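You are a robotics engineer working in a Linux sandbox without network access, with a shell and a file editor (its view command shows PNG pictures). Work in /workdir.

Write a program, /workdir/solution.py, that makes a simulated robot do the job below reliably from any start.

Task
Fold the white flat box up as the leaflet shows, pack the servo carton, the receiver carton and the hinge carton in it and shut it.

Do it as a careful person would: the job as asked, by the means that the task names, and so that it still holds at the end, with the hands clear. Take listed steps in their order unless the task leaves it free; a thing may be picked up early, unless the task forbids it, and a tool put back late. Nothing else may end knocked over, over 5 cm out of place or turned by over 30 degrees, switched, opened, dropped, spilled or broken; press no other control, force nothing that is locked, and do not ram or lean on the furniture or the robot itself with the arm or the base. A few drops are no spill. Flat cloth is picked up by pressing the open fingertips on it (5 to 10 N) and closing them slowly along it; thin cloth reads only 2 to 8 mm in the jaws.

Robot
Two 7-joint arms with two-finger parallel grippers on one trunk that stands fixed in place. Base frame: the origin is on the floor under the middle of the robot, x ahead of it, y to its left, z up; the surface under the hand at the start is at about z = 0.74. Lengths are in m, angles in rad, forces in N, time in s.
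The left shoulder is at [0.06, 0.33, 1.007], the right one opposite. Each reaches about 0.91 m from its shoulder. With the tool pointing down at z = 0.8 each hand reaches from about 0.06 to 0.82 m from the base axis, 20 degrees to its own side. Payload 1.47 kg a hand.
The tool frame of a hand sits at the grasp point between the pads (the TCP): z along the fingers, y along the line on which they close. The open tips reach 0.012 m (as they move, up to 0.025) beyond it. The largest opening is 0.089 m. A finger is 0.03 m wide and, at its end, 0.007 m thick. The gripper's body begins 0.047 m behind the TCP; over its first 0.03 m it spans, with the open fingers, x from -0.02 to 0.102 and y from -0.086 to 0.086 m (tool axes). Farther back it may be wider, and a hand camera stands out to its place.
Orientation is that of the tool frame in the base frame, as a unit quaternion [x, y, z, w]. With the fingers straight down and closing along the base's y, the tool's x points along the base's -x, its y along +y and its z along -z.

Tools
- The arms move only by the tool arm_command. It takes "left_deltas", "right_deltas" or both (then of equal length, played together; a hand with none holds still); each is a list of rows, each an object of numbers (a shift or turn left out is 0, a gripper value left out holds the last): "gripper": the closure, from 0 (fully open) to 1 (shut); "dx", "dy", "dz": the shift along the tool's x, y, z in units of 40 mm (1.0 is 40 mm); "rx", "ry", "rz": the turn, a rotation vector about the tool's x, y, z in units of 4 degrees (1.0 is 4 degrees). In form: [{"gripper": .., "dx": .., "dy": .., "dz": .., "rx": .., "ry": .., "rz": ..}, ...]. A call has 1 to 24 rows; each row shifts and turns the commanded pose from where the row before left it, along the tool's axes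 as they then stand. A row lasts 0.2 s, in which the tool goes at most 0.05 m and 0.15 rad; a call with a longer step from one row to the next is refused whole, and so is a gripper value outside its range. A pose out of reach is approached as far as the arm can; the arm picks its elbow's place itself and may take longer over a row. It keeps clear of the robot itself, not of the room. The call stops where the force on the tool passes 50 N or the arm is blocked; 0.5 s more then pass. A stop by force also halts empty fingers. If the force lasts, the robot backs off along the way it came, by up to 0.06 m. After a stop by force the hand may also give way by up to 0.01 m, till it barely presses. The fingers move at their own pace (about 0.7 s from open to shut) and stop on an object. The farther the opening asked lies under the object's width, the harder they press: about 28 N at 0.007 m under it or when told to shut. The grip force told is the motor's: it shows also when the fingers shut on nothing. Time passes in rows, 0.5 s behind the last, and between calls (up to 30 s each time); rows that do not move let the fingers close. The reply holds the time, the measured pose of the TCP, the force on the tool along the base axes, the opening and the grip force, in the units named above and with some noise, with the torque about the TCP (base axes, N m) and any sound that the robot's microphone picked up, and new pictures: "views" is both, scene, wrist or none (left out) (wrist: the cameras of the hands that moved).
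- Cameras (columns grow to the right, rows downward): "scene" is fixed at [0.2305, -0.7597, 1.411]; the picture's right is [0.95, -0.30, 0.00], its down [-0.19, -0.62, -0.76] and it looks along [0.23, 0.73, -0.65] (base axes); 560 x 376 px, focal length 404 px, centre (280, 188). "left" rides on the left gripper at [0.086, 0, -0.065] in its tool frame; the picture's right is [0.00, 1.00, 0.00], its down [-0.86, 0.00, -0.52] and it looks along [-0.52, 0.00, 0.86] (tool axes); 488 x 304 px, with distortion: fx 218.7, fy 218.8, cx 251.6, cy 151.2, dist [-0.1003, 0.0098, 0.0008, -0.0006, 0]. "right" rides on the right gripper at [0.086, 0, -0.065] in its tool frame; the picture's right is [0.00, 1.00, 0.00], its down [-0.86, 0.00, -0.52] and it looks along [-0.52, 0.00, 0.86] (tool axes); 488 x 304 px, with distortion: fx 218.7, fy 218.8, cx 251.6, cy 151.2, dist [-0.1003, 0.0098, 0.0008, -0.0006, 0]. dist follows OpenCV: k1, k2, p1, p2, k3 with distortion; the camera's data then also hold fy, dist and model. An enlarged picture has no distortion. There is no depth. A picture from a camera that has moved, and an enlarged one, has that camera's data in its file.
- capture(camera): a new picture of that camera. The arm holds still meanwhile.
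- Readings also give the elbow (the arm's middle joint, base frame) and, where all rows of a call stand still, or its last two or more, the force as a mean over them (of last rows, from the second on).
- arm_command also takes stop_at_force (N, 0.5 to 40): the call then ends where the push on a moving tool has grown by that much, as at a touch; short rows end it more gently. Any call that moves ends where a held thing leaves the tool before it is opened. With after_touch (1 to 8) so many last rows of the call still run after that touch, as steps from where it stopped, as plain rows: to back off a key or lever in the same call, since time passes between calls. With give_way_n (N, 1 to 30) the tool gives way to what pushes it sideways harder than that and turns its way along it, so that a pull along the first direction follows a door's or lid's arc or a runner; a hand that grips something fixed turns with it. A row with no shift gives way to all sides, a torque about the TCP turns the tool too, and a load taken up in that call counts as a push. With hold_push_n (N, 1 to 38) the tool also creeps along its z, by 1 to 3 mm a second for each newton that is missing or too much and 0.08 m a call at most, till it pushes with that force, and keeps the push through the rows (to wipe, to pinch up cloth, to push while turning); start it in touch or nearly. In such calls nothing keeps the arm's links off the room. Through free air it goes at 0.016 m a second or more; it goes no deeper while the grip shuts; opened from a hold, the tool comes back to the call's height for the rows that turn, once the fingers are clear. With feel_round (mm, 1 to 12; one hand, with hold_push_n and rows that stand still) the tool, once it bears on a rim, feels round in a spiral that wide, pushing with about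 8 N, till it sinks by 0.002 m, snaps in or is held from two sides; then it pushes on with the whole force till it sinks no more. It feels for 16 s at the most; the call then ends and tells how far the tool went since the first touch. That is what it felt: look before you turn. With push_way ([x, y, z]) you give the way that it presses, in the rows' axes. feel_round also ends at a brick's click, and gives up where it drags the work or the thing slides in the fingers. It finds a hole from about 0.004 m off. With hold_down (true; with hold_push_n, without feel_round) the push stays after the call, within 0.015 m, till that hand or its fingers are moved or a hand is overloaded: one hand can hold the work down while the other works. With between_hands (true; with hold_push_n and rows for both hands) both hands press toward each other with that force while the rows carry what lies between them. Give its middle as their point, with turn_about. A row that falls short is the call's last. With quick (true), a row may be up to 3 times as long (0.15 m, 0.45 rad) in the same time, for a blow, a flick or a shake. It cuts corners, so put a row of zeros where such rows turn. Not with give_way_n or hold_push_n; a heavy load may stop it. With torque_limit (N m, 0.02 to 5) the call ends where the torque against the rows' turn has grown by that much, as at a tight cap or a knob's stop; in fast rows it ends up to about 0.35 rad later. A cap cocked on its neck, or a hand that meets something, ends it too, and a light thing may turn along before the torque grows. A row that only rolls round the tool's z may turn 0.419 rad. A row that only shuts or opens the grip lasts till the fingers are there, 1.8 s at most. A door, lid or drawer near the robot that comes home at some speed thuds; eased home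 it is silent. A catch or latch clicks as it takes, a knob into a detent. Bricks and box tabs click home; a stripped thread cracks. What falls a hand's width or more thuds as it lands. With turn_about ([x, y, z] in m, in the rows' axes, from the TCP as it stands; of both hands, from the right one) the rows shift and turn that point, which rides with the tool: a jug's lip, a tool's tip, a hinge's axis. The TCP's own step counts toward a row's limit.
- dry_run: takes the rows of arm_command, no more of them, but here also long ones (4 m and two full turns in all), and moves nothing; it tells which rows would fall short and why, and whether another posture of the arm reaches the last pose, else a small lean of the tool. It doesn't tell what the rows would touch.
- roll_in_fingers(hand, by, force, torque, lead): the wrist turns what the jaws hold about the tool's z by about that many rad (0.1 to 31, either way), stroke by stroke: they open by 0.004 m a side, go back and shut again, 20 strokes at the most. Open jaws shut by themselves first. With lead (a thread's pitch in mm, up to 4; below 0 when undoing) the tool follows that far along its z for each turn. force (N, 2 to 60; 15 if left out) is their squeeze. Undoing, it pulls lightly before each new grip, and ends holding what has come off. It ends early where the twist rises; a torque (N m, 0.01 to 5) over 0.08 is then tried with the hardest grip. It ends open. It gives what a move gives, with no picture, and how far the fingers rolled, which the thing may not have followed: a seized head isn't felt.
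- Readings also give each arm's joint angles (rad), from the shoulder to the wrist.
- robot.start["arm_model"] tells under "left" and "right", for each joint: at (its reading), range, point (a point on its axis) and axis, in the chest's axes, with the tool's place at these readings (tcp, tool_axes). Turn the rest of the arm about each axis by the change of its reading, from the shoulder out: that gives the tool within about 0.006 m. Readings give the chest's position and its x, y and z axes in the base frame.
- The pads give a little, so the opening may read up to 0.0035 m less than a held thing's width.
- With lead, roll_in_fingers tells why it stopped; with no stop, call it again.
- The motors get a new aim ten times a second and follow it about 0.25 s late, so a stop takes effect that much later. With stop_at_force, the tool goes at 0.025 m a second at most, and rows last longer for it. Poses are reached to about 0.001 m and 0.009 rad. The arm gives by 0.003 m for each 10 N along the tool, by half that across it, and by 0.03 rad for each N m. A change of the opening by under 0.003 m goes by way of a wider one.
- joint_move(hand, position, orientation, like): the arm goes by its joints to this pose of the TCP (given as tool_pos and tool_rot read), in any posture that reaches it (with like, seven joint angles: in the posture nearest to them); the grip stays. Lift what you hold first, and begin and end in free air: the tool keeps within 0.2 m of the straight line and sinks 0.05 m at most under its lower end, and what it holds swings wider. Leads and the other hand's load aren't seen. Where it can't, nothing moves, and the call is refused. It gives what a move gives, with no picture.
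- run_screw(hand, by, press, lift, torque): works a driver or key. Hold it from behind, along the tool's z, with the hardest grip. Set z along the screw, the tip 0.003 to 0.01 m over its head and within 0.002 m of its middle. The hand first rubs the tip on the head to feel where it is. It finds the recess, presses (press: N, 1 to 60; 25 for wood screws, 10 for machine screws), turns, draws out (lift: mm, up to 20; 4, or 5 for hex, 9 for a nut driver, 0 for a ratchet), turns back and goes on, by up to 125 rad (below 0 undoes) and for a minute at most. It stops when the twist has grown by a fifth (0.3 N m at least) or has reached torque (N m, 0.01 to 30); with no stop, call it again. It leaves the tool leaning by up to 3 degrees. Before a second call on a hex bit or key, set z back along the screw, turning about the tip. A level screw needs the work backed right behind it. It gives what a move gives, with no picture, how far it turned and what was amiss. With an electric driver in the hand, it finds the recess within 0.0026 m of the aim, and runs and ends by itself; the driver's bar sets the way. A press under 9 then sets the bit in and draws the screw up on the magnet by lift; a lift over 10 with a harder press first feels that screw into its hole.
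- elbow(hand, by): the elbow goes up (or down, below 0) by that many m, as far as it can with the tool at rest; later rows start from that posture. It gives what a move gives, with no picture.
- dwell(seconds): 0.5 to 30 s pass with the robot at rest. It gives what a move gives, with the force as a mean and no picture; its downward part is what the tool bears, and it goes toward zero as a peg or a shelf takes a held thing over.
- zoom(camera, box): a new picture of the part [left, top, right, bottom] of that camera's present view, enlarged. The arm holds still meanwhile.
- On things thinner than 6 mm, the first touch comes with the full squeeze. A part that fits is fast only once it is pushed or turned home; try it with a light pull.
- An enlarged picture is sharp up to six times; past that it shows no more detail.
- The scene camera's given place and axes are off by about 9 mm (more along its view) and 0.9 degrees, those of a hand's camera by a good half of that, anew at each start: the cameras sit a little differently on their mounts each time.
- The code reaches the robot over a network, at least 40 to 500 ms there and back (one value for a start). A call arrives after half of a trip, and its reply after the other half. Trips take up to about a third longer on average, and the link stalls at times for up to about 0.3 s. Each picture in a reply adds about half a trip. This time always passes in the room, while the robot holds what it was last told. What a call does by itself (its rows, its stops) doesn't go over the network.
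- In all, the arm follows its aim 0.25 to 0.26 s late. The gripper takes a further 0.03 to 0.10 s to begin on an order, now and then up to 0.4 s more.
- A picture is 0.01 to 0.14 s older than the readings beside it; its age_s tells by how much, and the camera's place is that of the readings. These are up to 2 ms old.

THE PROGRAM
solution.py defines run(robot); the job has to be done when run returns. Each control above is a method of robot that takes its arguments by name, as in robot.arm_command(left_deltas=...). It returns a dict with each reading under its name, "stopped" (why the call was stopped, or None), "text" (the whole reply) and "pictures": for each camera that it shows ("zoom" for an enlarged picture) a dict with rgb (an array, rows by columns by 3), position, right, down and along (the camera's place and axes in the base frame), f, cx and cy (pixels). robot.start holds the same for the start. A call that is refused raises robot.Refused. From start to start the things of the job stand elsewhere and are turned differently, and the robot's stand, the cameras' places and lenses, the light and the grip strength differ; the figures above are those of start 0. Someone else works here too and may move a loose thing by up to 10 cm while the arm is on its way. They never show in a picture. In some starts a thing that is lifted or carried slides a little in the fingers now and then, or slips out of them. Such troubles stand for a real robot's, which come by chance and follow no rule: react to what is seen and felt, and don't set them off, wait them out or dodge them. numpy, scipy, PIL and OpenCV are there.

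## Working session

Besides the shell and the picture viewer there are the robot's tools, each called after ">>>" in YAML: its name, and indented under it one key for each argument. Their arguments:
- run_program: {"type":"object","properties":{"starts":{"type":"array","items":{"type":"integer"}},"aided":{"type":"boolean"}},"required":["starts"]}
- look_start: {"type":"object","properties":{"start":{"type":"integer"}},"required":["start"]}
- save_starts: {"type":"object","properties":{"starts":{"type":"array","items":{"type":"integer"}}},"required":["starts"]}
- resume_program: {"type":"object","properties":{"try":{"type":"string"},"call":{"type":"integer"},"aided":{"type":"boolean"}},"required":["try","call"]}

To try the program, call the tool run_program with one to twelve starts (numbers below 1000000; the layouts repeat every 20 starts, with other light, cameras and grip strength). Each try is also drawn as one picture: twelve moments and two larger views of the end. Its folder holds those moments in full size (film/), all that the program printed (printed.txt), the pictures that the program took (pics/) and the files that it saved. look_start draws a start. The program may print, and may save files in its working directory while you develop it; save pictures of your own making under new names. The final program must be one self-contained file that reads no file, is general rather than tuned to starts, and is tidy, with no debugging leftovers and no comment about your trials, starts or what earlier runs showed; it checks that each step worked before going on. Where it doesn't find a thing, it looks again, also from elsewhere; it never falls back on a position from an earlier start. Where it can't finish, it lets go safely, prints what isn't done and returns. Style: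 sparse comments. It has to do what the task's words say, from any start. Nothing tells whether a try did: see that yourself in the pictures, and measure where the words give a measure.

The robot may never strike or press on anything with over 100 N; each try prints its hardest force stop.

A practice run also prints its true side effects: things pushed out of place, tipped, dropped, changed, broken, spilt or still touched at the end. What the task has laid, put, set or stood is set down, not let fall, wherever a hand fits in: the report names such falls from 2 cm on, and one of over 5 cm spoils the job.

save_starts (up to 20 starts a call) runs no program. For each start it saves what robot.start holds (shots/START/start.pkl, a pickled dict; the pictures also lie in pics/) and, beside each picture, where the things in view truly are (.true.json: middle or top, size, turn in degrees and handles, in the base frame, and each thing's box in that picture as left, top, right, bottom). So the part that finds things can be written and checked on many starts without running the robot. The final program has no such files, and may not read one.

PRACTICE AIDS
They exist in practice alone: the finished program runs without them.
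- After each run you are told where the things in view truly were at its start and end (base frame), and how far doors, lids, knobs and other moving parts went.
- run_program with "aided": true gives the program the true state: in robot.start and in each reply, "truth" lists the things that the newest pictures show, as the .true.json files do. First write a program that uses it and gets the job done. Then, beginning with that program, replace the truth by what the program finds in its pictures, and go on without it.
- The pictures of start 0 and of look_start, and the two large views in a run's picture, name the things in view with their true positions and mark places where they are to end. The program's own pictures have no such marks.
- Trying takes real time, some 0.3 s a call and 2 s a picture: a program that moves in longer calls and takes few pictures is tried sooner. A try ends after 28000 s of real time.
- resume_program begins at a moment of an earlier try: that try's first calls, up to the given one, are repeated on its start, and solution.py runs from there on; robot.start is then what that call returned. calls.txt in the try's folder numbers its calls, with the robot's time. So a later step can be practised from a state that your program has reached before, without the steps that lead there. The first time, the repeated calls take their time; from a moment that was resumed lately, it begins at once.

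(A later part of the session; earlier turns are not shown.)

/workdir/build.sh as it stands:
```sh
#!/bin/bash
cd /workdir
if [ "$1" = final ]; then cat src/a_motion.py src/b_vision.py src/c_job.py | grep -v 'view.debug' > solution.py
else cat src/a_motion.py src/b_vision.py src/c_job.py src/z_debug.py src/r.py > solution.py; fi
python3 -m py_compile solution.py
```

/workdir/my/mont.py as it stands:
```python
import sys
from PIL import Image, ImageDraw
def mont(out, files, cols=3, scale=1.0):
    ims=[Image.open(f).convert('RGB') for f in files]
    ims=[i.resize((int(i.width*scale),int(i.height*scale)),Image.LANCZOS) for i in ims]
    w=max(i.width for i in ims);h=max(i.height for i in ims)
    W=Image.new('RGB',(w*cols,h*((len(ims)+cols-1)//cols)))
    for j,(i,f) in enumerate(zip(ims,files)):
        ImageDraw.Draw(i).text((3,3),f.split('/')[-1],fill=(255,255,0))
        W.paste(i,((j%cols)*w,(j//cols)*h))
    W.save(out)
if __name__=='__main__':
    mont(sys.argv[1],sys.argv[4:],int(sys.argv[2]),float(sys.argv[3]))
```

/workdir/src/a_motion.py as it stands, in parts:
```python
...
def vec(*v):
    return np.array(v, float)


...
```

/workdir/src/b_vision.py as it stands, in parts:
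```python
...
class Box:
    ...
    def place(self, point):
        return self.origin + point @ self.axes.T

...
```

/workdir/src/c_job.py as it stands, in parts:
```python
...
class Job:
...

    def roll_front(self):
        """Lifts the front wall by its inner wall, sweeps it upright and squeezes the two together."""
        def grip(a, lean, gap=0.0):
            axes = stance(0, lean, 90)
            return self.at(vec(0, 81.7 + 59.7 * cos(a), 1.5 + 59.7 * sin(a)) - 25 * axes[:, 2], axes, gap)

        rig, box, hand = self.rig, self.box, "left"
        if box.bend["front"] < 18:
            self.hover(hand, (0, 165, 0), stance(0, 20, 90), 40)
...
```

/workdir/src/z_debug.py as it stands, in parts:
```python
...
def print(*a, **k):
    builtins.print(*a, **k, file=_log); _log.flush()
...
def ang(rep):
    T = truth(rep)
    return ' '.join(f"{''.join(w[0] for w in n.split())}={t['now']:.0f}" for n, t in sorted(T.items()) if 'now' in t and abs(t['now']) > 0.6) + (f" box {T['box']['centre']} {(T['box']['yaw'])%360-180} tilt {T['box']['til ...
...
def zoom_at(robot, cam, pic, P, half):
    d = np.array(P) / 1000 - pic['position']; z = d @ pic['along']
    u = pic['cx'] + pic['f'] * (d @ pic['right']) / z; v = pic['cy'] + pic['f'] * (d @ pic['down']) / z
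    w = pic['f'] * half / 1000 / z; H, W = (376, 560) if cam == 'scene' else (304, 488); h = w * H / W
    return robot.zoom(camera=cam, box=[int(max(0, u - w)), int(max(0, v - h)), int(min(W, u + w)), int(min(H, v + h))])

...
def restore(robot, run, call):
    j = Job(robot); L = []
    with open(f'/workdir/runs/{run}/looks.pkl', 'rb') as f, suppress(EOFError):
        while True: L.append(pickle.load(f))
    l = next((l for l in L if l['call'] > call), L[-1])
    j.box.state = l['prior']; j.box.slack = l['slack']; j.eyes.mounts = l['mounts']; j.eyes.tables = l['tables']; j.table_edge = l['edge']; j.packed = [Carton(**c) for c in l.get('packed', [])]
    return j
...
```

View /workdir/runs/058_start548/film.png

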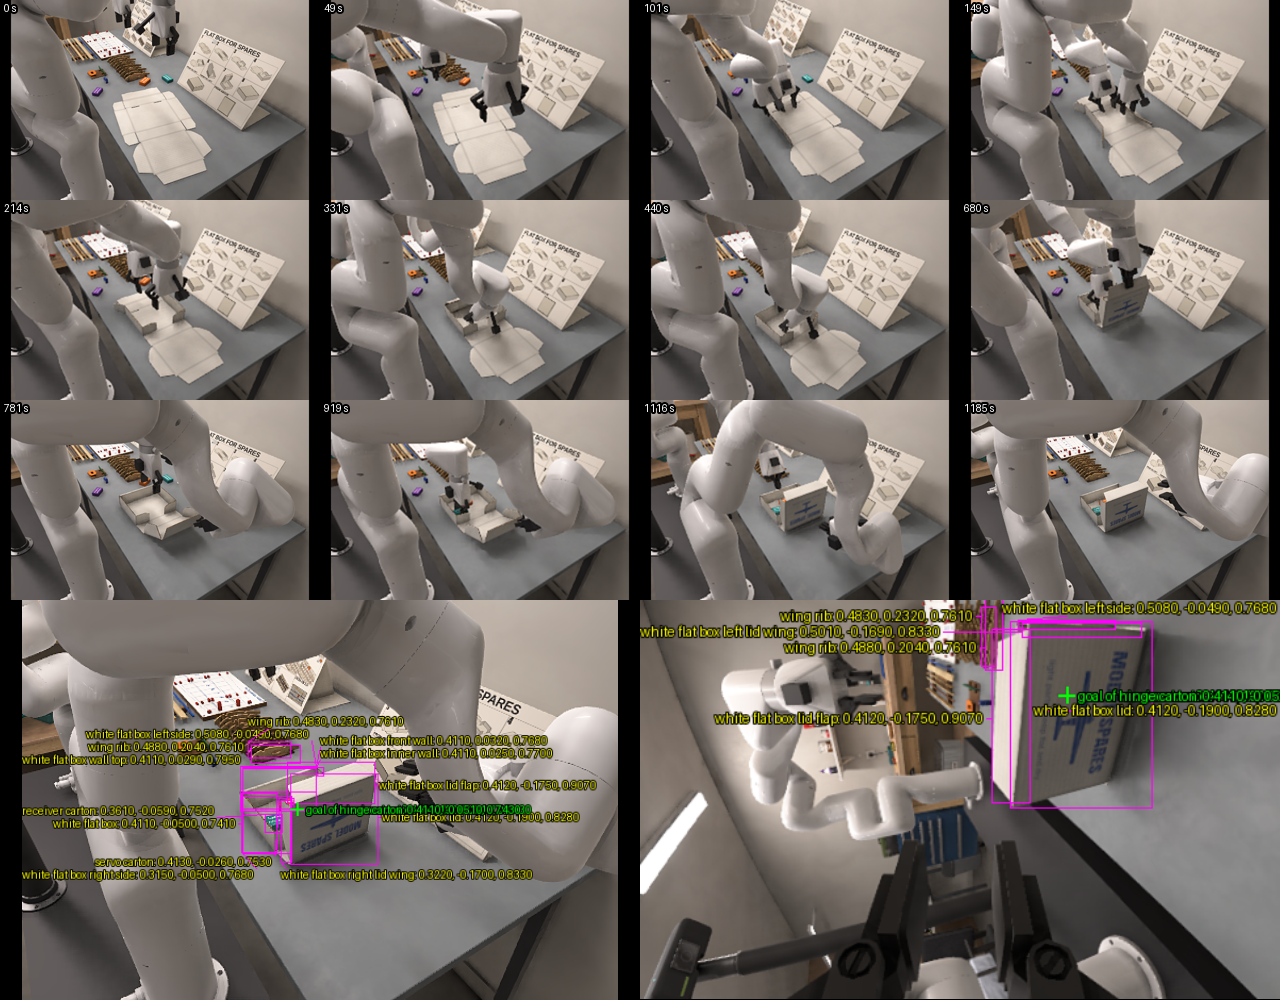

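```bash
cd /workdir && for r in runs/055_* runs/058_* runs/051_start1[6-9]; do echo == $r; grep "roll_front:1[23]\|roll_front:2\|FIT fold_front/roll_front" $r/log.txt | sed -n 4,12p | sed 's/roll_front//; s/FIT fold_front//' | cut -c1-110; done
```

```text
== runs/055_start20
   / q0.95 [ 493.8 -143.3    0.3] err [ 0.8 -1.3  0.3] fw~27(+0) iw~60(+4) ls~88(+1) rs~86(-0) lfe~87(+1) rfe~
[160] :21  l (19.6,58.1,84.6) g89 F(-1.4,2.7,-0.7) fw=85 iw=57 lfe=89 rfe=89
[161] :23  l (19.8,72.2,68.7) g44 F(0.2,2.1,0.8) wt=5 box=494,-143,0
[162] :24  l (19.1,63.8,50.5) g44 F(-1.1,0.7,1.6) fw=87 iw=98 wt=10
[163] :26  l (19.9,64.2,40.9) g41 F(0.2,0.3,2.2) fw=88 iw=108 wt=12
[164] :26  l (19.4,66.8,32.7) g36 F(0.3,-0.2,3.0) fw=89 iw=120 lfe=90 rfe=90 wt=13
[167] :26  l (19.9,69.6,28.5) g28 F(-2.0,0.2,6.1) fw=90 iw=128 wt=16
[168] :27  l (20.5,71.5,25.3) g24 F(-4.4,2.2,11.5) iw=127 wt=24
[169] :28  l (20.4,74.7,22.7) g18 F(-1.5,-0.9,7.7) iw=125 ls=88 rs=87 wt=39
== runs/055_start23
   / q0.95 [488.5 -64.9  -0.2] err [-0.5 -0.9 -0.2] fw~27(+0) iw~64(+5) rs~85(+0) lfe~86(-1) rfe~87(-0)
[158] :21  l (20.2,57.5,84.5) g89 F(-1.0,2.6,-1.1) fw=86 lfe=89 rfe=89
[159] :23  l (19.8,72.2,68.4) g44 F(0.2,1.7,0.9) wt=8
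[160] :24  l (19.9,63.4,51.1) g44 F(-0.5,0.4,1.5) fw=88 iw=94 wt=12
[163] :26  l (20.3,63.8,40.5) g42 F(1.1,-0.3,2.2) fw=89 iw=106 lfe=90 ls=87 rfe=90 wt=13 box=490,-64,0
[166] :26  l (20.6,67.6,31.9) g36 F(0.6,-0.1,2.9) fw=90 iw=118 wt=14 box=491,-63,0
[167] :26  l (20.7,70.8,28.6) g29 F(-1.9,0.2,8.4) iw=124 rs=86 wt=19
[168] :27  l (21.5,73.2,23.7) g24 F(-3.7,3.6,12.9) iw=126 wt=28
[169] :28  l (21.7,76.1,21.0) g19 F(0.0,-0.8,5.9) iw=125 ls=88 rs=87 wt=38
== runs/055_start26
   / q0.94 [ 490.7 -118.9   -0.2] err [-0.3 -0.9 -0.2] fw~28(-0) iw~62(+7) rs~85(+0) lfe~87(-1) rfe~87(-0)
[162] :21  l (20.3,57.1,85.4) g89 F(-0.7,2.1,-0.6) fw=87 lfe=89 rfe=89
[163] :23  l (19.8,72.9,67.7) g44 F(0.6,2.4,0.5) fw=85 wt=9
[164] :24  l (20.8,63.6,51.2) g44 F(-1.3,0.6,1.8) fw=88 iw=93 wt=13
[165] :26  l (20.8,65.0,41.2) g41 F(0.2,0.1,2.1) fw=90 iw=104 lfe=90 rfe=90 wt=16
[168] :26  l (20.6,66.6,33.8) g36 F(-1.0,0.4,3.0) iw=114
[169] :26  l (21.3,69.8,30.6) g29 F(-4.6,3.6,10.1) iw=122 rs=86 wt=20
[170] :27  l (22.2,72.1,25.2) g24 F(-5.4,4.9,13.9) iw=126 wt=26
[171] :28  l (22.7,74.8,22.9) g19 F(1.1,-0.6,6.4) iw=125 rs=87 wt=37
== runs/055_start27
   / q0.98 [ 443.4 -199.5    0.7] err [ 0.4 -1.5 -0.3] fw~27(+1) iw~63(+6) ls~87(+0) rs~87(+1) lfe~86(-1) rfe~
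[161] :21  l (21.0,58.2,84.0) g89 F(0.9,2.6,-1.3) fw=86 lfe=89 rfe=89
[162] :23  l (18.5,71.8,67.7) g45 F(0.2,1.9,1.2) fw=87 wt=8 box=443,-198,0
[163] :24  l (19.4,62.7,52.0) g45 F(-0.2,0.9,1.8) fw=89 iw=92 lfe=90 rfe=90 wt=12
[164] :26  l (19.2,63.6,41.5) g42 F(-0.3,0.3,2.0) fw=90 iw=104 wt=14
[165] :26  l (19.6,67.7,32.7) g36 F(0.5,-0.8,2.8) fw=88 iw=118 lfe=89 rfe=89 wt=15
[168] :26  l (21.1,72.5,27.3) g28 F(-0.3,0.5,4.6) fw=90 iw=129 lfe=90 rfe=90 rs=87 wt=17 box=445,-196,1
[169] :27  l (21.3,74.1,24.9) g24 F(-2.7,4.0,12.2) iw=128 wt=24
[170] :28  l (21.3,77.3,21.7) g17 F(-0.5,1.1,8.2) iw=125 wt=40
== runs/055_start32
   / q0.97 [ 404.7 -126.2    1.6] err [-0.3 -1.2 -0.4] fw~20(+0) iw~69(+1) rs~86(+1) lfe~87(-0) rfe~88(-0)
[176] :21  l (19.6,57.0,85.4) g89 F(-1.1,2.5,0.9) fw=87 lfe=89 rfe=89
[177] :23  l (20.4,71.8,68.8) g44 F(-0.3,2.2,1.1) fw=86
[178] :24  l (20.5,63.7,50.9) g44 F(0.4,0.6,1.8) fw=88 iw=101 wt=6
[179] :26  l (19.8,64.8,41.2) g41 F(0.2,0.1,2.2) iw=114
[182] :26  l (19.9,67.4,32.3) g35 F(0.9,-0.3,2.6) fw=90 iw=124 lfe=90 ls=86 rfe=90 wt=8 box=407,-124,2
[183] :26  l (20.0,70.7,29.6) g28 F(-1.0,0.2,8.3) iw=128 rs=86 wt=14
[184] :27  l (20.2,72.8,24.9) g24 F(-2.9,5.0,16.8) iw=126 ls=87 wt=26
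[185] :28  l (20.2,76.0,21.3) g17 F(0.9,1.2,8.3) iw=124 rs=87 wt=42
== runs/055_start39
   / q0.92 [438.8 -93.9   0.5] err [-0.2 -1.9  0.5] fw~28(-0) iw~63(+1) ls~88(-0) rs~87(+0) lfe~87(-1) rfe~88(
[160] :21  l (20.7,57.2,84.4) g89 F(-0.7,2.4,-1.4) fw=87 lfe=89 rfe=89
[161] :23  l (20.2,71.7,67.9) g44 F(0.6,1.8,1.1) rs=86 wt=4 box=440,-93,0
[162] :24  l (19.7,63.2,50.9) g44 F(0.7,0.7,1.3) fw=89 iw=99 lfe=90 rfe=90 wt=8
[163] :26  l (19.9,64.4,41.0) g43 F(0.1,0.3,2.2) fw=88 iw=111 lfe=89 rfe=89 wt=9
[166] :26  l (21.0,67.5,32.8) g36 F(1.5,0.6,2.0) fw=89 iw=124 lfe=90 rfe=90 wt=8 box=442,-92,0
[167] :26  l (20.8,71.2,28.7) g27 F(-0.4,1.7,7.4) fw=90 iw=130 rs=87 wt=14
[168] :27  l (21.3,73.0,24.0) g24 F(-1.4,3.0,11.6) iw=128 wt=25
[169] :28  l (21.2,75.7,21.8) g18 F(0.6,-0.2,6.7) iw=127 wt=36
== runs/058_start141
   / q0.96 [ 400.9 -108.     0.4] fw~27 iw~63 ls~88 rs~87 lfe~89 rfe~89
[173] :21  l (20.6,57.5,84.5) g89 F(-0.1,2.5,0.5) 
[174] :23  l (20.1,72.3,67.1) g44 F(0.5,1.8,0.4) 
[175] :24  l (19.1,63.6,51.7) g44 F(0.5,0.7,1.7) 
[176] :26  l (20.0,65.3,40.7) g41 F(-0.4,0.0,2.2) 
[177] :26  l (20.5,67.3,33.4) g36 F(0.2,-0.8,2.5) 
[178] :26  l (20.5,69.6,28.3) g27 F(0.1,-1.9,5.0) 
[179] :27  l (20.9,71.1,23.6) g24 F(-1.8,1.4,10.5) 
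[180] :28  l (21.2,74.5,21.1) g18 F(2.2,-2.7,4.1) 
== runs/058_start242
   / q0.99 [ 438.3 -159.8    0.2] fw~27 iw~61 rs~83 lfe~86 rfe~87
[164] :21  l (21.3,56.9,85.1) g89 F(-0.0,2.4,-0.3) 
[165] :23  l (20.6,72.2,68.5) g44 F(0.0,2.2,1.2) 
[166] :24  l (21.6,63.1,51.3) g44 F(-0.3,0.4,1.8) 
[171] :26  l (20.1,63.8,41.1) g42 F(1.1,0.2,1.8) 
[172] :26  l (20.3,66.2,36.6) g37 F(-2.9,3.4,10.1) 
[173] :26  l (20.2,68.9,33.7) g32 F(-2.7,1.9,14.7) 
[174] :27  l (20.2,71.6,27.8) g26 F(-4.8,5.0,18.9) 
[175] :28  l (20.3,75.1,23.1) g18 F(-0.9,0.8,10.0) 
== runs/058_start344
   / q0.83 [ 400.9 -299.8   -0.6] fw~27 iw~64 ls~87 rs~85 lfe~86 rfe~89
[161] :21  l (20.5,58.6,85.0) g89 F(-0.5,2.2,-0.9) 
[162] :23  l (20.4,72.1,68.8) g44 F(-0.7,1.8,0.4) 
[163] :24  l (20.4,63.7,52.4) g44 F(0.0,0.9,1.9) 
[164] :26  l (20.1,63.6,40.7) g41 F(0.4,0.2,1.9) 
[167] :26  l (20.7,65.5,34.3) g35 F(0.2,0.2,2.8) 
[168] :26  l (20.7,69.0,30.0) g28 F(-0.0,-1.0,5.2) 
[169] :27  l (20.6,70.6,27.6) g24 F(-2.0,3.1,10.7) 
[170] :28  l (20.9,73.6,24.4) g19 F(0.4,-1.6,6.9) 
== runs/058_start445
   / q0.94 [ 436.8 -153.9    0.8] fw~28 iw~60 ls~86 rs~86 lfe~87 rfe~87
[163] :21  l (20.6,58.4,84.3) g89 F(-0.9,2.8,-1.2) 
[164] :23  l (20.9,71.9,67.7) g45 F(0.4,2.1,0.6) 
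[165] :24  l (20.7,63.6,51.2) g45 F(0.3,0.7,1.8) 
[166] :26  l (20.0,63.8,39.8) g42 F(0.1,0.2,2.1) 
[169] :26  l (19.3,67.5,30.9) g36 F(0.1,-2.5,1.2) 
[170] :26  l (19.5,70.9,28.0) g28 F(-1.8,-0.2,7.6) 
[171] :27  l (19.9,72.5,23.9) g24 F(-3.5,2.0,12.9) 
[172] :28  l (20.4,75.8,20.5) g18 F(0.7,-3.1,5.3) 
== runs/058_start548
   / q0.99 [ 403.5 -119.4    0.6] fw~27 iw~63 rs~86 lfe~86 rfe~88
[160] :21  l (19.9,57.4,85.0) g89 F(0.7,2.3,-1.9) 
[161] :23  l (19.5,72.0,67.7) g44 F(0.2,1.9,0.9) 
[162] :24  l (20.1,63.5,50.8) g44 F(-0.2,0.9,1.3) 
[163] :26  l (19.6,63.9,43.0) g51 F(-1.9,2.5,5.1) 
[164] :26  l (19.9,65.9,42.8) g51 F(-6.2,4.0,19.0) 
[165] :26  l (20.3,70.7,34.9) g52 F(-5.2,4.1,15.7) 
[166] :27  l (20.1,72.5,26.1) g53 F(-3.0,4.2,12.5) 
[167] :28  l (20.2,76.4,24.8) g53 F(-1.2,3.6,8.1) 
== runs/058_start650
   / q0.99 [435.  -48.4   0.3] fw~27 iw~63 ls~87 rs~83 lfe~88 rfe~87
[182] :21  l (19.5,57.9,84.1) g89 F(-1.3,2.8,-0.5) 
[183] :23  l (18.9,72.2,67.9) g45 F(-0.4,2.4,1.0) 
[184] :24  l (19.5,63.2,51.1) g45 F(-0.9,1.0,1.7) 
[185] :26  l (19.2,64.2,40.9) g42 F(0.5,-0.1,2.4) 
[186] :26  l (19.3,67.1,33.1) g36 F(-0.3,-0.0,2.7) 
[189] :26  l (20.0,70.0,27.7) g28 F(-1.1,0.1,5.7) 
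[190] :27  l (20.9,71.8,23.2) g24 F(-3.8,1.1,12.1) 
[191] :28  l (21.0,74.5,21.0) g19 F(-1.0,-2.1,4.8) 
== runs/051_start16
   / q1.00 [437.2 -78.4  -0.1] err [-0.8 -0.4 -0.1] fw~27(-1) iw~66(+5) ls~88(-0) rs~86(-0) lfe~88(-1) rfe~87(
[201] :21  l (21.1,57.5,85.1) g88 F(-0.4,2.7,-0.4) fw=85 rfe=89
[202] :23  l (19.8,71.5,67.8) g45 F(0.7,2.2,0.2) fw=86 wt=5
[203] :24  l (19.3,63.1,51.3) g45 F(-0.7,0.9,1.7) fw=88 iw=98 wt=9
[204] :26  l (20.3,63.9,41.1) g44 F(0.1,0.6,2.4) fw=87 iw=110 wt=10
[205] :26  l (20.7,66.7,32.4) g34 F(0.7,-1.0,2.2) fw=89 iw=122 lfe=90 ls=87 rfe=90 wt=11
[208] :26  l (20.6,70.7,27.1) g28 F(-0.8,0.0,3.9) fw=90 iw=129 wt=15 box=439,-77,0
[209] :27  l (21.3,72.6,24.6) g23 F(-3.0,4.2,11.6) iw=128 ls=88 rs=87 wt=25
[210] :28  l (21.4,76.2,22.4) g17 F(-2.1,2.6,8.9) iw=125 wt=40
== runs/051_start17
   / q0.95 [ 443.1 -188.8    1.1] err [ 0.1 -1.8  0.1] fw~28(-0) iw~64(+2) ls~87(+1) rs~86(-0) lfe~87(+0) rfe~
[162] :21  l (20.9,57.4,84.2) g89 F(-0.5,2.3,-0.7) fw=87 lfe=89 rfe=89
[163] :23  l (20.6,72.4,67.7) g45 F(0.4,1.8,0.9) fw=86 rs=85
[164] :24  l (20.2,63.1,51.3) g45 F(-0.0,0.4,1.7) fw=89 iw=98 lfe=90 rfe=90 wt=7
[165] :26  l (20.5,63.7,41.3) g42 F(0.2,0.2,1.9) fw=90 iw=109 wt=9
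[166] :26  l (20.6,67.0,34.1) g37 F(0.3,0.8,3.0) fw=89 iw=121 rfe=89 rs=86
[167] :26  l (20.7,70.5,30.2) g28 F(-0.9,1.3,8.3) fw=90 iw=128 rfe=90 wt=14
[168] :27  l (21.0,71.9,27.9) g25 F(-4.0,4.5,15.4) iw=127 wt=21
[169] :28  l (21.0,74.7,24.9) g19 F(-1.6,0.7,11.0) iw=125 ls=87 rs=87 wt=36
== runs/051_start18
   / q0.98 [ 436.4 -154.4    0.7] err [ 0.4 -1.4 -0.3] fw~28(+0) iw~64(+4) rs~87(+0) lfe~88(-0) rfe~86(-1)
[170] :21  l (20.6,57.9,84.9) g89 F(-0.8,2.7,-0.9) fw=86 lfe=89 rfe=89
[171] :23  l (20.9,71.6,67.9) g44 F(-0.0,1.8,0.8) wt=4 box=436,-154,0
[172] :24  l (21.0,63.7,52.5) g44 F(-0.2,0.6,1.9) fw=88 iw=97 wt=8
[173] :26  l (20.0,64.5,42.1) g41 F(0.4,0.2,2.2) fw=89 iw=109 lfe=90 rfe=90 wt=10
[178] :26  l (20.5,66.6,32.6) g35 F(1.0,0.0,2.5) iw=121 wt=11
[179] :26  l (20.6,70.5,29.0) g26 F(-0.6,1.2,6.2) fw=90 iw=132 wt=13
[180] :27  l (20.6,71.6,25.3) g24 F(-1.9,3.0,11.6) iw=130 wt=22
[181] :28  l (20.7,75.1,22.9) g18 F(0.4,-1.0,7.0) iw=127 rs=88 wt=37
== runs/051_start19
   / q0.97 [437.8 -92.4  -0. ] err [-0.2 -0.4 -0. ] fw~27(-1) iw~63(+3) ls~88(-0) rs~86(+1) lfe~86(+0) rfe~87(
[162] :21  l (20.4,57.4,84.4) g88 F(-0.9,2.6,-1.4) fw=86 lfe=89 rfe=89
[163] :23  l (19.8,72.3,67.6) g44 F(0.7,1.9,0.3) fw=85 ls=87 wt=4
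[164] :24  l (19.6,63.2,51.2) g44 F(0.1,0.8,1.5) fw=88 iw=99 wt=8
[165] :26  l (19.2,64.0,40.7) g42 F(0.4,0.1,2.4) fw=89 iw=110 lfe=90 wt=10
[168] :26  l (20.8,66.0,33.7) g36 F(0.1,0.8,3.0) fw=90 iw=120 rfe=90 wt=11 box=440,-92,0
[169] :26  l (21.0,69.7,29.9) g28 F(-1.3,1.5,8.7) iw=127 rs=86 wt=16
[170] :27  l (21.6,71.6,25.2) g24 F(-2.6,3.9,13.0) iw=126 wt=25
[171] :28  l (21.9,75.0,22.2) g17 F(-0.1,0.3,6.6) iw=125 ls=88 rs=87 wt=40
```

```bash
cd /workdir && sed -n '259,330p' runs/058_start548/log.txt | grep -v "File\|~~\|\^^\|try:\|raise \|Traceback" | cut -c1-150; sed -n 325,345p runs/058_start548/calls.txt | tr '\n' ';'; ls runs/058_start548/pics/*.png | sed 's/.*\///' | tr '\n' ' '
```

```text
   FIT raise_back/hold q0.72 [400.6 -48.5   0.4] llw~97 rlw~97
[322] hold:6  l (0.1,-10.0,6.7) g72 F(-1.0,1.5,8.9) 
[323] hold:6  l (-0.3,-10.0,6.5) g72 F(-1.2,-0.2,14.4) 
[324] hold:6  l (-0.2,-10.1,6.3) g73 F(-2.6,-0.0,21.6) 
[326] hover:2 jump r 
[327] look:1 look 47 
   FIT raise_back q0.69 [400.1 -46.    0.3] lf~52 llw~96 rlw~97
[332] raise_back:13  r (0.3,-168.2,207.9) g3 F(-0.3,1.6,-11.7) 
[334] raise_back:15  r (0.0,-258.1,139.1) g50 F(0.1,0.4,-0.5) 
[336] look:1 look 48 
   FIT raise_back q0.67 [403.6 -48.5  -0.2] bw~18 lf~51 llw~98 rlw~102 rbe~86
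[338] raise_back:24  r (-0.0,-58.8,179.4) g0 F(0.3,-0.5,0.4) 
[343] hover:2 jump l 
[344] look:1 look 49 
   FIT raise_back/inspect q0.81 [402.2 -50.5   0. ] bw~14 llw~97 rlw~103 lbe~82 rbe~88
<run_path>.Failed: the back wall's crease did not take

Trying again: the back wall's crease did not take.
[353] overview:1 jump r 
[354] overview:2 look 50 
   FIT find_box q0.80 [402.9 -49.2  -0.2] bw~14 lf~67 llw~101 rlw~97 lbe~81 rbe~86
[356] hover:2 jump l 
[357] look:1 look 51 
   FIT raise_back/hold q0.85 [403.5 -49.6   0.3] bw~14 llw~101 rlw~98
[359] hold:6  l (0.3,-9.5,6.8) g72 F(-1.5,1.2,8.1) 
[360] hold:6  l (0.1,-9.6,6.5) g72 F(-2.3,0.9,17.9) 
[362] hover:2 jump r 
[363] look:1 look 52 
   FIT raise_back q0.72 [405.7 -46.8  -0.5] bw~15 lf~67 llw~97
[368] raise_back:13  r (-0.0,-167.8,208.8) g2 F(-0.4,2.4,-7.5) 
[370] raise_back:15  r (1.6,-255.3,139.0) g50 F(-0.0,0.2,0.1) 
[372] look:1 look 53 
   FIT raise_back q0.69 [406.7 -46.7  -0.3] bw~35 lf~54 llw~98 rlw~103 lbe~81 rbe~84
[374] raise_back:24  r (0.3,-59.0,181.3) g0 F(0.5,-0.3,0.7) 
[379] hover:2 jump l 
[380] look:1 look 54 
   FIT raise_back/inspect q0.82 [406.7 -46.7  -0.3] bw~25 llw~97 lbe~87 rbe~88
<run_path>.Failed: the back wall's crease did not take

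Trying again: the back wall's crease did not take.
[389] overview:1 jump r 
[390] overview:2 look 55 
   FIT find_box q0.77 [407.  -45.3  -0.5] bw~26 lf~65 llw~102 rlw~96 lbe~86 rbe~86
[392] hover:2 jump l 
[393] look:1 look 56 
   FIT raise_back/hold q0.86 [407.9 -45.9   0. ] bw~26 llw~101 rlw~97
[395] hold:6  l (0.1,-10.5,6.6) g70 F(-1.0,0.1,7.2) 
[396] hold:6  l (-0.6,-10.5,6.3) g73 F(-2.1,0.7,19.2) 
[398] raise_back:21 jump r 
[400] raise_back:24  r (-0.7,-58.5,180.1) g0 F(0.3,-0.6,0.8) 
[405] hover:2 jump l 
[406] look:1 look 57 
   FIT raise_back/inspect q0.83 [407.7 -44.3  -0.5] bw~35 llw~97 lbe~88 rbe~87
[406] _att2:5 STAGE DONE 
[407] overview:1 jump l 
[408] overview:2 look 58 
   CARTON servo (array([499.3, 142.7, 750. ]), 28, (56, 36, 20)) None
[410] approach:9 jump l 
[412] approach:12 look 59 
   CARTON servo (array([496.2, 141.8, 750. ]), 27, (56, 36, 20)) None
325 659.9 s arm_command;326 663.5 s joint_move;327 663.8 s capture;328 665.9 s arm_command;329 667.2 s arm_command;330 668.8 s arm_command;331 673.1 s arm_command;332 677.2 s arm_command;333 679.9 s dwell;334 682.5 s arm_command;335 683.9 s arm_command;336 684.1 s capture;337 687.7 s arm_command;338 692.8 s arm_command;339 696.6 s dwell;340 701.7 s arm_command;341 704.2 s arm_command;342 705.6 s arm_command;343 707.9 s joint_move;344 708.2 s capture;345 708.6 s capture;000_left.png 000_right.png 000_scene.png 002_left.png 004_right.png 008_right.png 011_right.png 013_right.png 017_left.png 019_left.png 022_left.png 026_left.png 032_left.png 033_right.png 043_left.png 049_left.png 057_right.png 065_right.png 078_right.png 082_right.png 089_right.png 103_right.png 115_right.png 127_right.png 134_right.png 151_left.png 162_left.png 165_left.png 172_left.png 182_left.png 186_left.png 192_left.png 219_scene.png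 228_right.png 234_right.png 241_left.png 276_left.png 281_left.png 284_left.png 293_left.png 299_left.png 305_right.png 311_right.png 320_right.png 323_right.png 331_right.png 341_right.png 344_right.png 351_right.png 362_right.png 366_left.png 373_right.png 383_right.png 391_left.png 392_scene.png 401_right.png 404_left.png 410_right.png 420_right.png 428_left.png 429_scene.png 438_right.png 441_left.png 455_left.png 457_left.png 461_left.png 463_left.png 467_left.png 471_left.png 480_left.png 482_left.png 486_left.png 488_left.png 492_left.png 496_left.png 505_left.png 507_left.png 511_left.png 513_left.png 517_left.png 521_left.png 530_left.png 533_left.png 547_scene.png 556_right.png 559_left.png 572_scene.png 581_right.png 583_right.png 586_left.png 601_scene.png 610_right.png 612_right.png 615_left.png 628_scene.png 
```

```bash
cd /workdir && grep -h "raise_back:13\|raise_back:24" runs/055_*/log.txt runs/058_*/log.txt | cut -c1-130; cat > src/r.py <<'E'
def run(robot):
    j = restore(robot, '058_start548', 332); r = j.rig.robot
    for cam in ('scene', 'left', 'right'):
        rep = r.capture(camera=cam); builtins.print(cam, ang(rep))
        if cam == 'scene': zoom_at(r, cam, rep['pictures'][cam], j.box.place(vec(0, -82, 30)), 160)
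E
./build.sh
```

```text
[285] raise_back:13  r (0.9,-167.8,208.5) g3 F(-1.3,1.1,-4.0) bw=58 lf=35 box=485,-56,0
[291] raise_back:24  r (-0.4,-59.2,179.3) g0 F(0.2,-0.7,0.2) bw=90 lbe=90 l=12 rbe=90
[284] raise_back:13  r (-0.0,-166.9,208.7) g3 F(-2.1,0.2,-2.4) bw=57 lbe=87 lf=35
[290] raise_back:24  r (0.3,-59.0,179.5) g0 F(0.4,-0.4,-0.3) bw=90 lbe=90 l=11 rbe=90
[288] raise_back:13  r (-0.9,-167.1,208.5) g3 F(-0.2,-0.6,-0.4) bw=57 lf=35
[294] raise_back:24  r (0.7,-58.5,178.9) g0 F(-0.0,-0.7,0.5) bw=90 lbe=90 l=12 rbe=90
[287] raise_back:13  r (-0.8,-167.5,208.7) g3 F(-2.6,-2.1,2.5) bw=55 l=12 lf=35 box=441,-114,0
[293] raise_back:24  r (0.3,-58.4,178.6) g0 F(-0.1,-0.9,0.1) bw=90 lbe=90 l=12 rbe=90
[304] raise_back:13  r (-0.2,-167.9,208.9) g3 F(-2.7,0.1,-2.0) bw=56 lbe=87 lf=36 rs=89
[310] raise_back:24  r (0.5,-59.2,180.7) g0 F(-0.1,-0.6,-0.1) bw=90 lbe=90 l=11 rbe=90
[283] raise_back:13  r (-0.3,-167.3,208.1) g3 F(0.4,0.5,-2.5) bw=58 lf=35
[289] raise_back:24  r (0.4,-59.0,180.0) g0 F(0.3,-1.0,-0.2) bw=90 lbe=90 l=11 rbe=90
[295] raise_back:13  r (-0.0,-167.9,208.3) g3 F(-1.7,-0.8,-0.6) 
[301] raise_back:24  r (0.8,-59.2,180.0) g0 F(-0.3,-1.1,0.3) 
[296] raise_back:13  r (0.2,-168.5,208.9) g3 F(-3.2,-0.7,-0.4) 
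[302] raise_back:24  r (0.1,-58.8,181.0) g0 F(0.0,-0.6,0.4) 
[287] raise_back:13  r (-1.0,-167.7,207.5) g3 F(0.5,0.6,-3.6) 
[293] raise_back:24  r (-1.2,-59.4,180.4) g0 F(0.3,-0.3,0.6) 
[289] raise_back:13  r (-0.0,-169.2,208.0) g2 F(0.3,-0.8,0.3) 
[295] raise_back:24  r (0.7,-60.5,180.1) g0 F(0.4,-0.7,0.2) 
[332] raise_back:13  r (0.3,-168.2,207.9) g3 F(-0.3,1.6,-11.7) 
[338] raise_back:24  r (-0.0,-58.8,179.4) g0 F(0.3,-0.5,0.4) 
[368] raise_back:13  r (-0.0,-167.8,208.8) g2 F(-0.4,2.4,-7.5) 
[374] raise_back:24  r (0.3,-59.0,181.3) g0 F(0.5,-0.3,0.7) 
[400] raise_back:24  r (-0.7,-58.5,180.1) g0 F(0.3,-0.6,0.8) 
[307] raise_back:13  r (-0.1,-166.9,209.0) g3 F(-1.9,-0.3,-1.7) 
[313] raise_back:24  r (0.2,-59.9,180.4) g0 F(0.4,-0.5,0.2) 
```

>>> resume_program:
  try: "058_start548"
  call: 332
  aided: true

```text
start 548: the program ran to its end; ended at 679 s after 4 calls; force stops 0; side effects: parcel is still touched; parcel flap is still touched; picture: runs/059_start548/film.png
truly, at the start (base frame, m): white flat box middle [0.4, -0.097, 0.741], turned 169.0 degrees; servo carton middle [0.497, 0.142, 0.75], turned 27.0 degrees; white flat box inside top [0.4, -0.099, 0.743], turned 169.0 degrees; receiver carton middle [0.613, 0.105, 0.749], turned 91.0 degrees; hinge carton middle [0.256, 0.183, 0.749], turned -137.0 degrees; wing rib middle [0.491, 0.26, 0.761], turned -90.0 degrees; wing rib middle [0.485, 0.288, 0.761], turned -90.0 degrees; wing rib middle [0.483, 0.232, 0.761], turned -90.0 degrees; wing rib middle [0.49, 0.316, 0.761], turned -90.0 degrees; wing rib middle [0.488, 0.204, 0.761], turned -90.0 degrees; wing rib middle [0.482, 0.344, 0.761], turned -90.0 degrees; wing rib middle [0.486, 0.372, 0.761], turned -90.0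 degrees; rib holder middle [0.482, 0.33, 0.747], turned -90.0 degrees; wing rib middle [0.492, 0.4, 0.761], turned -90.0 degrees; aileron servo middle [0.327, 0.255, 0.756], turned -82.0 degrees; white flat box left side middle [0.521, -0.121, 0.741], turned to 0.0 degrees (shut 90.0, open 0.0)
truly, at the end (base frame, m): white flat box middle [0.402, -0.051, 0.749], turned -180.0 degrees; white flat box inside top [0.402, -0.052, 0.751], turned -180.0 degrees; hinge carton middle [0.256, 0.183, 0.749], turned -137.0 degrees; white flat box lid flap middle [0.403, -0.214, 0.949], turned to 25.5 degrees (shut 90.0, open 0.0); white flat box inner wall middle [0.402, 0.026, 0.77], turned to 102.5 degrees (shut 90.0, open 0.0); white flat box front wall middle [0.402, 0.033, 0.768], turned to 89.6 degrees (shut 90.0, open 0.0); white flat box wall top middle [0.402, 0.033, 0.795], turned to 76.5 degrees (shut 90.0, open 0.0); white flat box right side middle [0.306, -0.048, 0.776], turned to 90.7 degrees (shut 90.0, open 0.0); white flat box right back ear middle [0.335, -0.127, 0.783], turned to 88.0 degrees (shut 90.0, open 0.0); white flat box left side middle [0.499, -0.048, 0.776], turned to 88.0 degrees (shut 90.0, open 0.0); white flat box back wall middle [0.402, -0.156, 0.768], turned to 18.1 degrees (shut 90.0, open 0.0); white flat box left back ear middle [0.471, -0.133, 0.785], turned to 75.7 degrees (shut 90.0, open 0.0); white flat box lid middle [0.403, -0.199, 0.853], turned to 51.9 degrees (shut 90.0, open 0.0); white flat box right lid wing middle [0.313, -0.181, 0.861], turned to 96.1 degrees (shut 90.0, open 0.0); white flat box left lid wing middle [0.492, -0.18, 0.861], turned to 97.3 degrees (shut 90.0, open 0.0); wing rib middle [0.488, 0.204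, 0.761], turned -90.0 degrees
truly, parts that move: white flat box left side turns from 90 (shut) to 0 (open) degrees: 0 at the start, 0 to 159.1 on the way, 88 at the end; white flat box front wall turns from 90 (shut) to 0 (open) degrees: -0 at the start, -0.1 to 90.9 on the way, 89.6 at the end; white flat box left front ear turns from 90 (shut) to 0 (open) degrees: -0 at the start, -72.1 to 150.2 on the way, 90.1 at the end; white flat box back wall turns from 90 (shut) to 0 (open) degrees: -0 at the start, -1.6 to 18.1 on the way, 18.1 at the end; white flat box wall top turns from 90 (shut) to 0 (open) degrees: -0 at the start, -0 to 90.3 on the way, 76.5 at the end; white flat box left back ear turns from 90 (shut) to 0 (open) degrees: 0 at the start, -72 to 152.9 on the way, 75.7 at the end; white flat box right front ear turns from 90 (shut) to 0 (open) degrees: -0 at the start, -59.5 to 153.6 on the way, 89.6 at the end; white flat box inner wall turns from 90 (shut) to 0 (open) degrees: -0 at the start, -0 to 139.7 on the way, 102.5 at the end
scene bw=17 fw=90 iw=102 lbe=75 lfe=90 ls=88 lf=26 rbe=88 rfe=90 rs=91 wt=77 box [0.402, -0.05, 0.75] 0.0 tilt 6
left bw=18 fw=90 iw=102 lbe=75 lfe=90 ls=88 lf=26 rbe=88 rfe=90 rs=91 wt=77 box [0.402, -0.051, 0.75] 0.0 tilt 6
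right bw=18 fw=90 iw=102 lbe=76 llw=97 ls=88 l=52 lf=26 rbe=88 rlw=96 rs=91 wt=77 box [0.402, -0.051, 0.749] 0.0 tilt 6
```

```bash
cd /workdir && ls runs/059_start548/pics/*.png | tail -5; python3 my/mont.py my/m.png 3 1 $(ls runs/059_start548/pics/*.png | tail -4) runs/058_start548/pics/{115_right,311_right,366_left}.png
```

```text
runs/059_start548/pics/380_scene.png
runs/059_start548/pics/381_zoom.png
runs/059_start548/pics/382_left.png
runs/059_start548/pics/383_right.png
```

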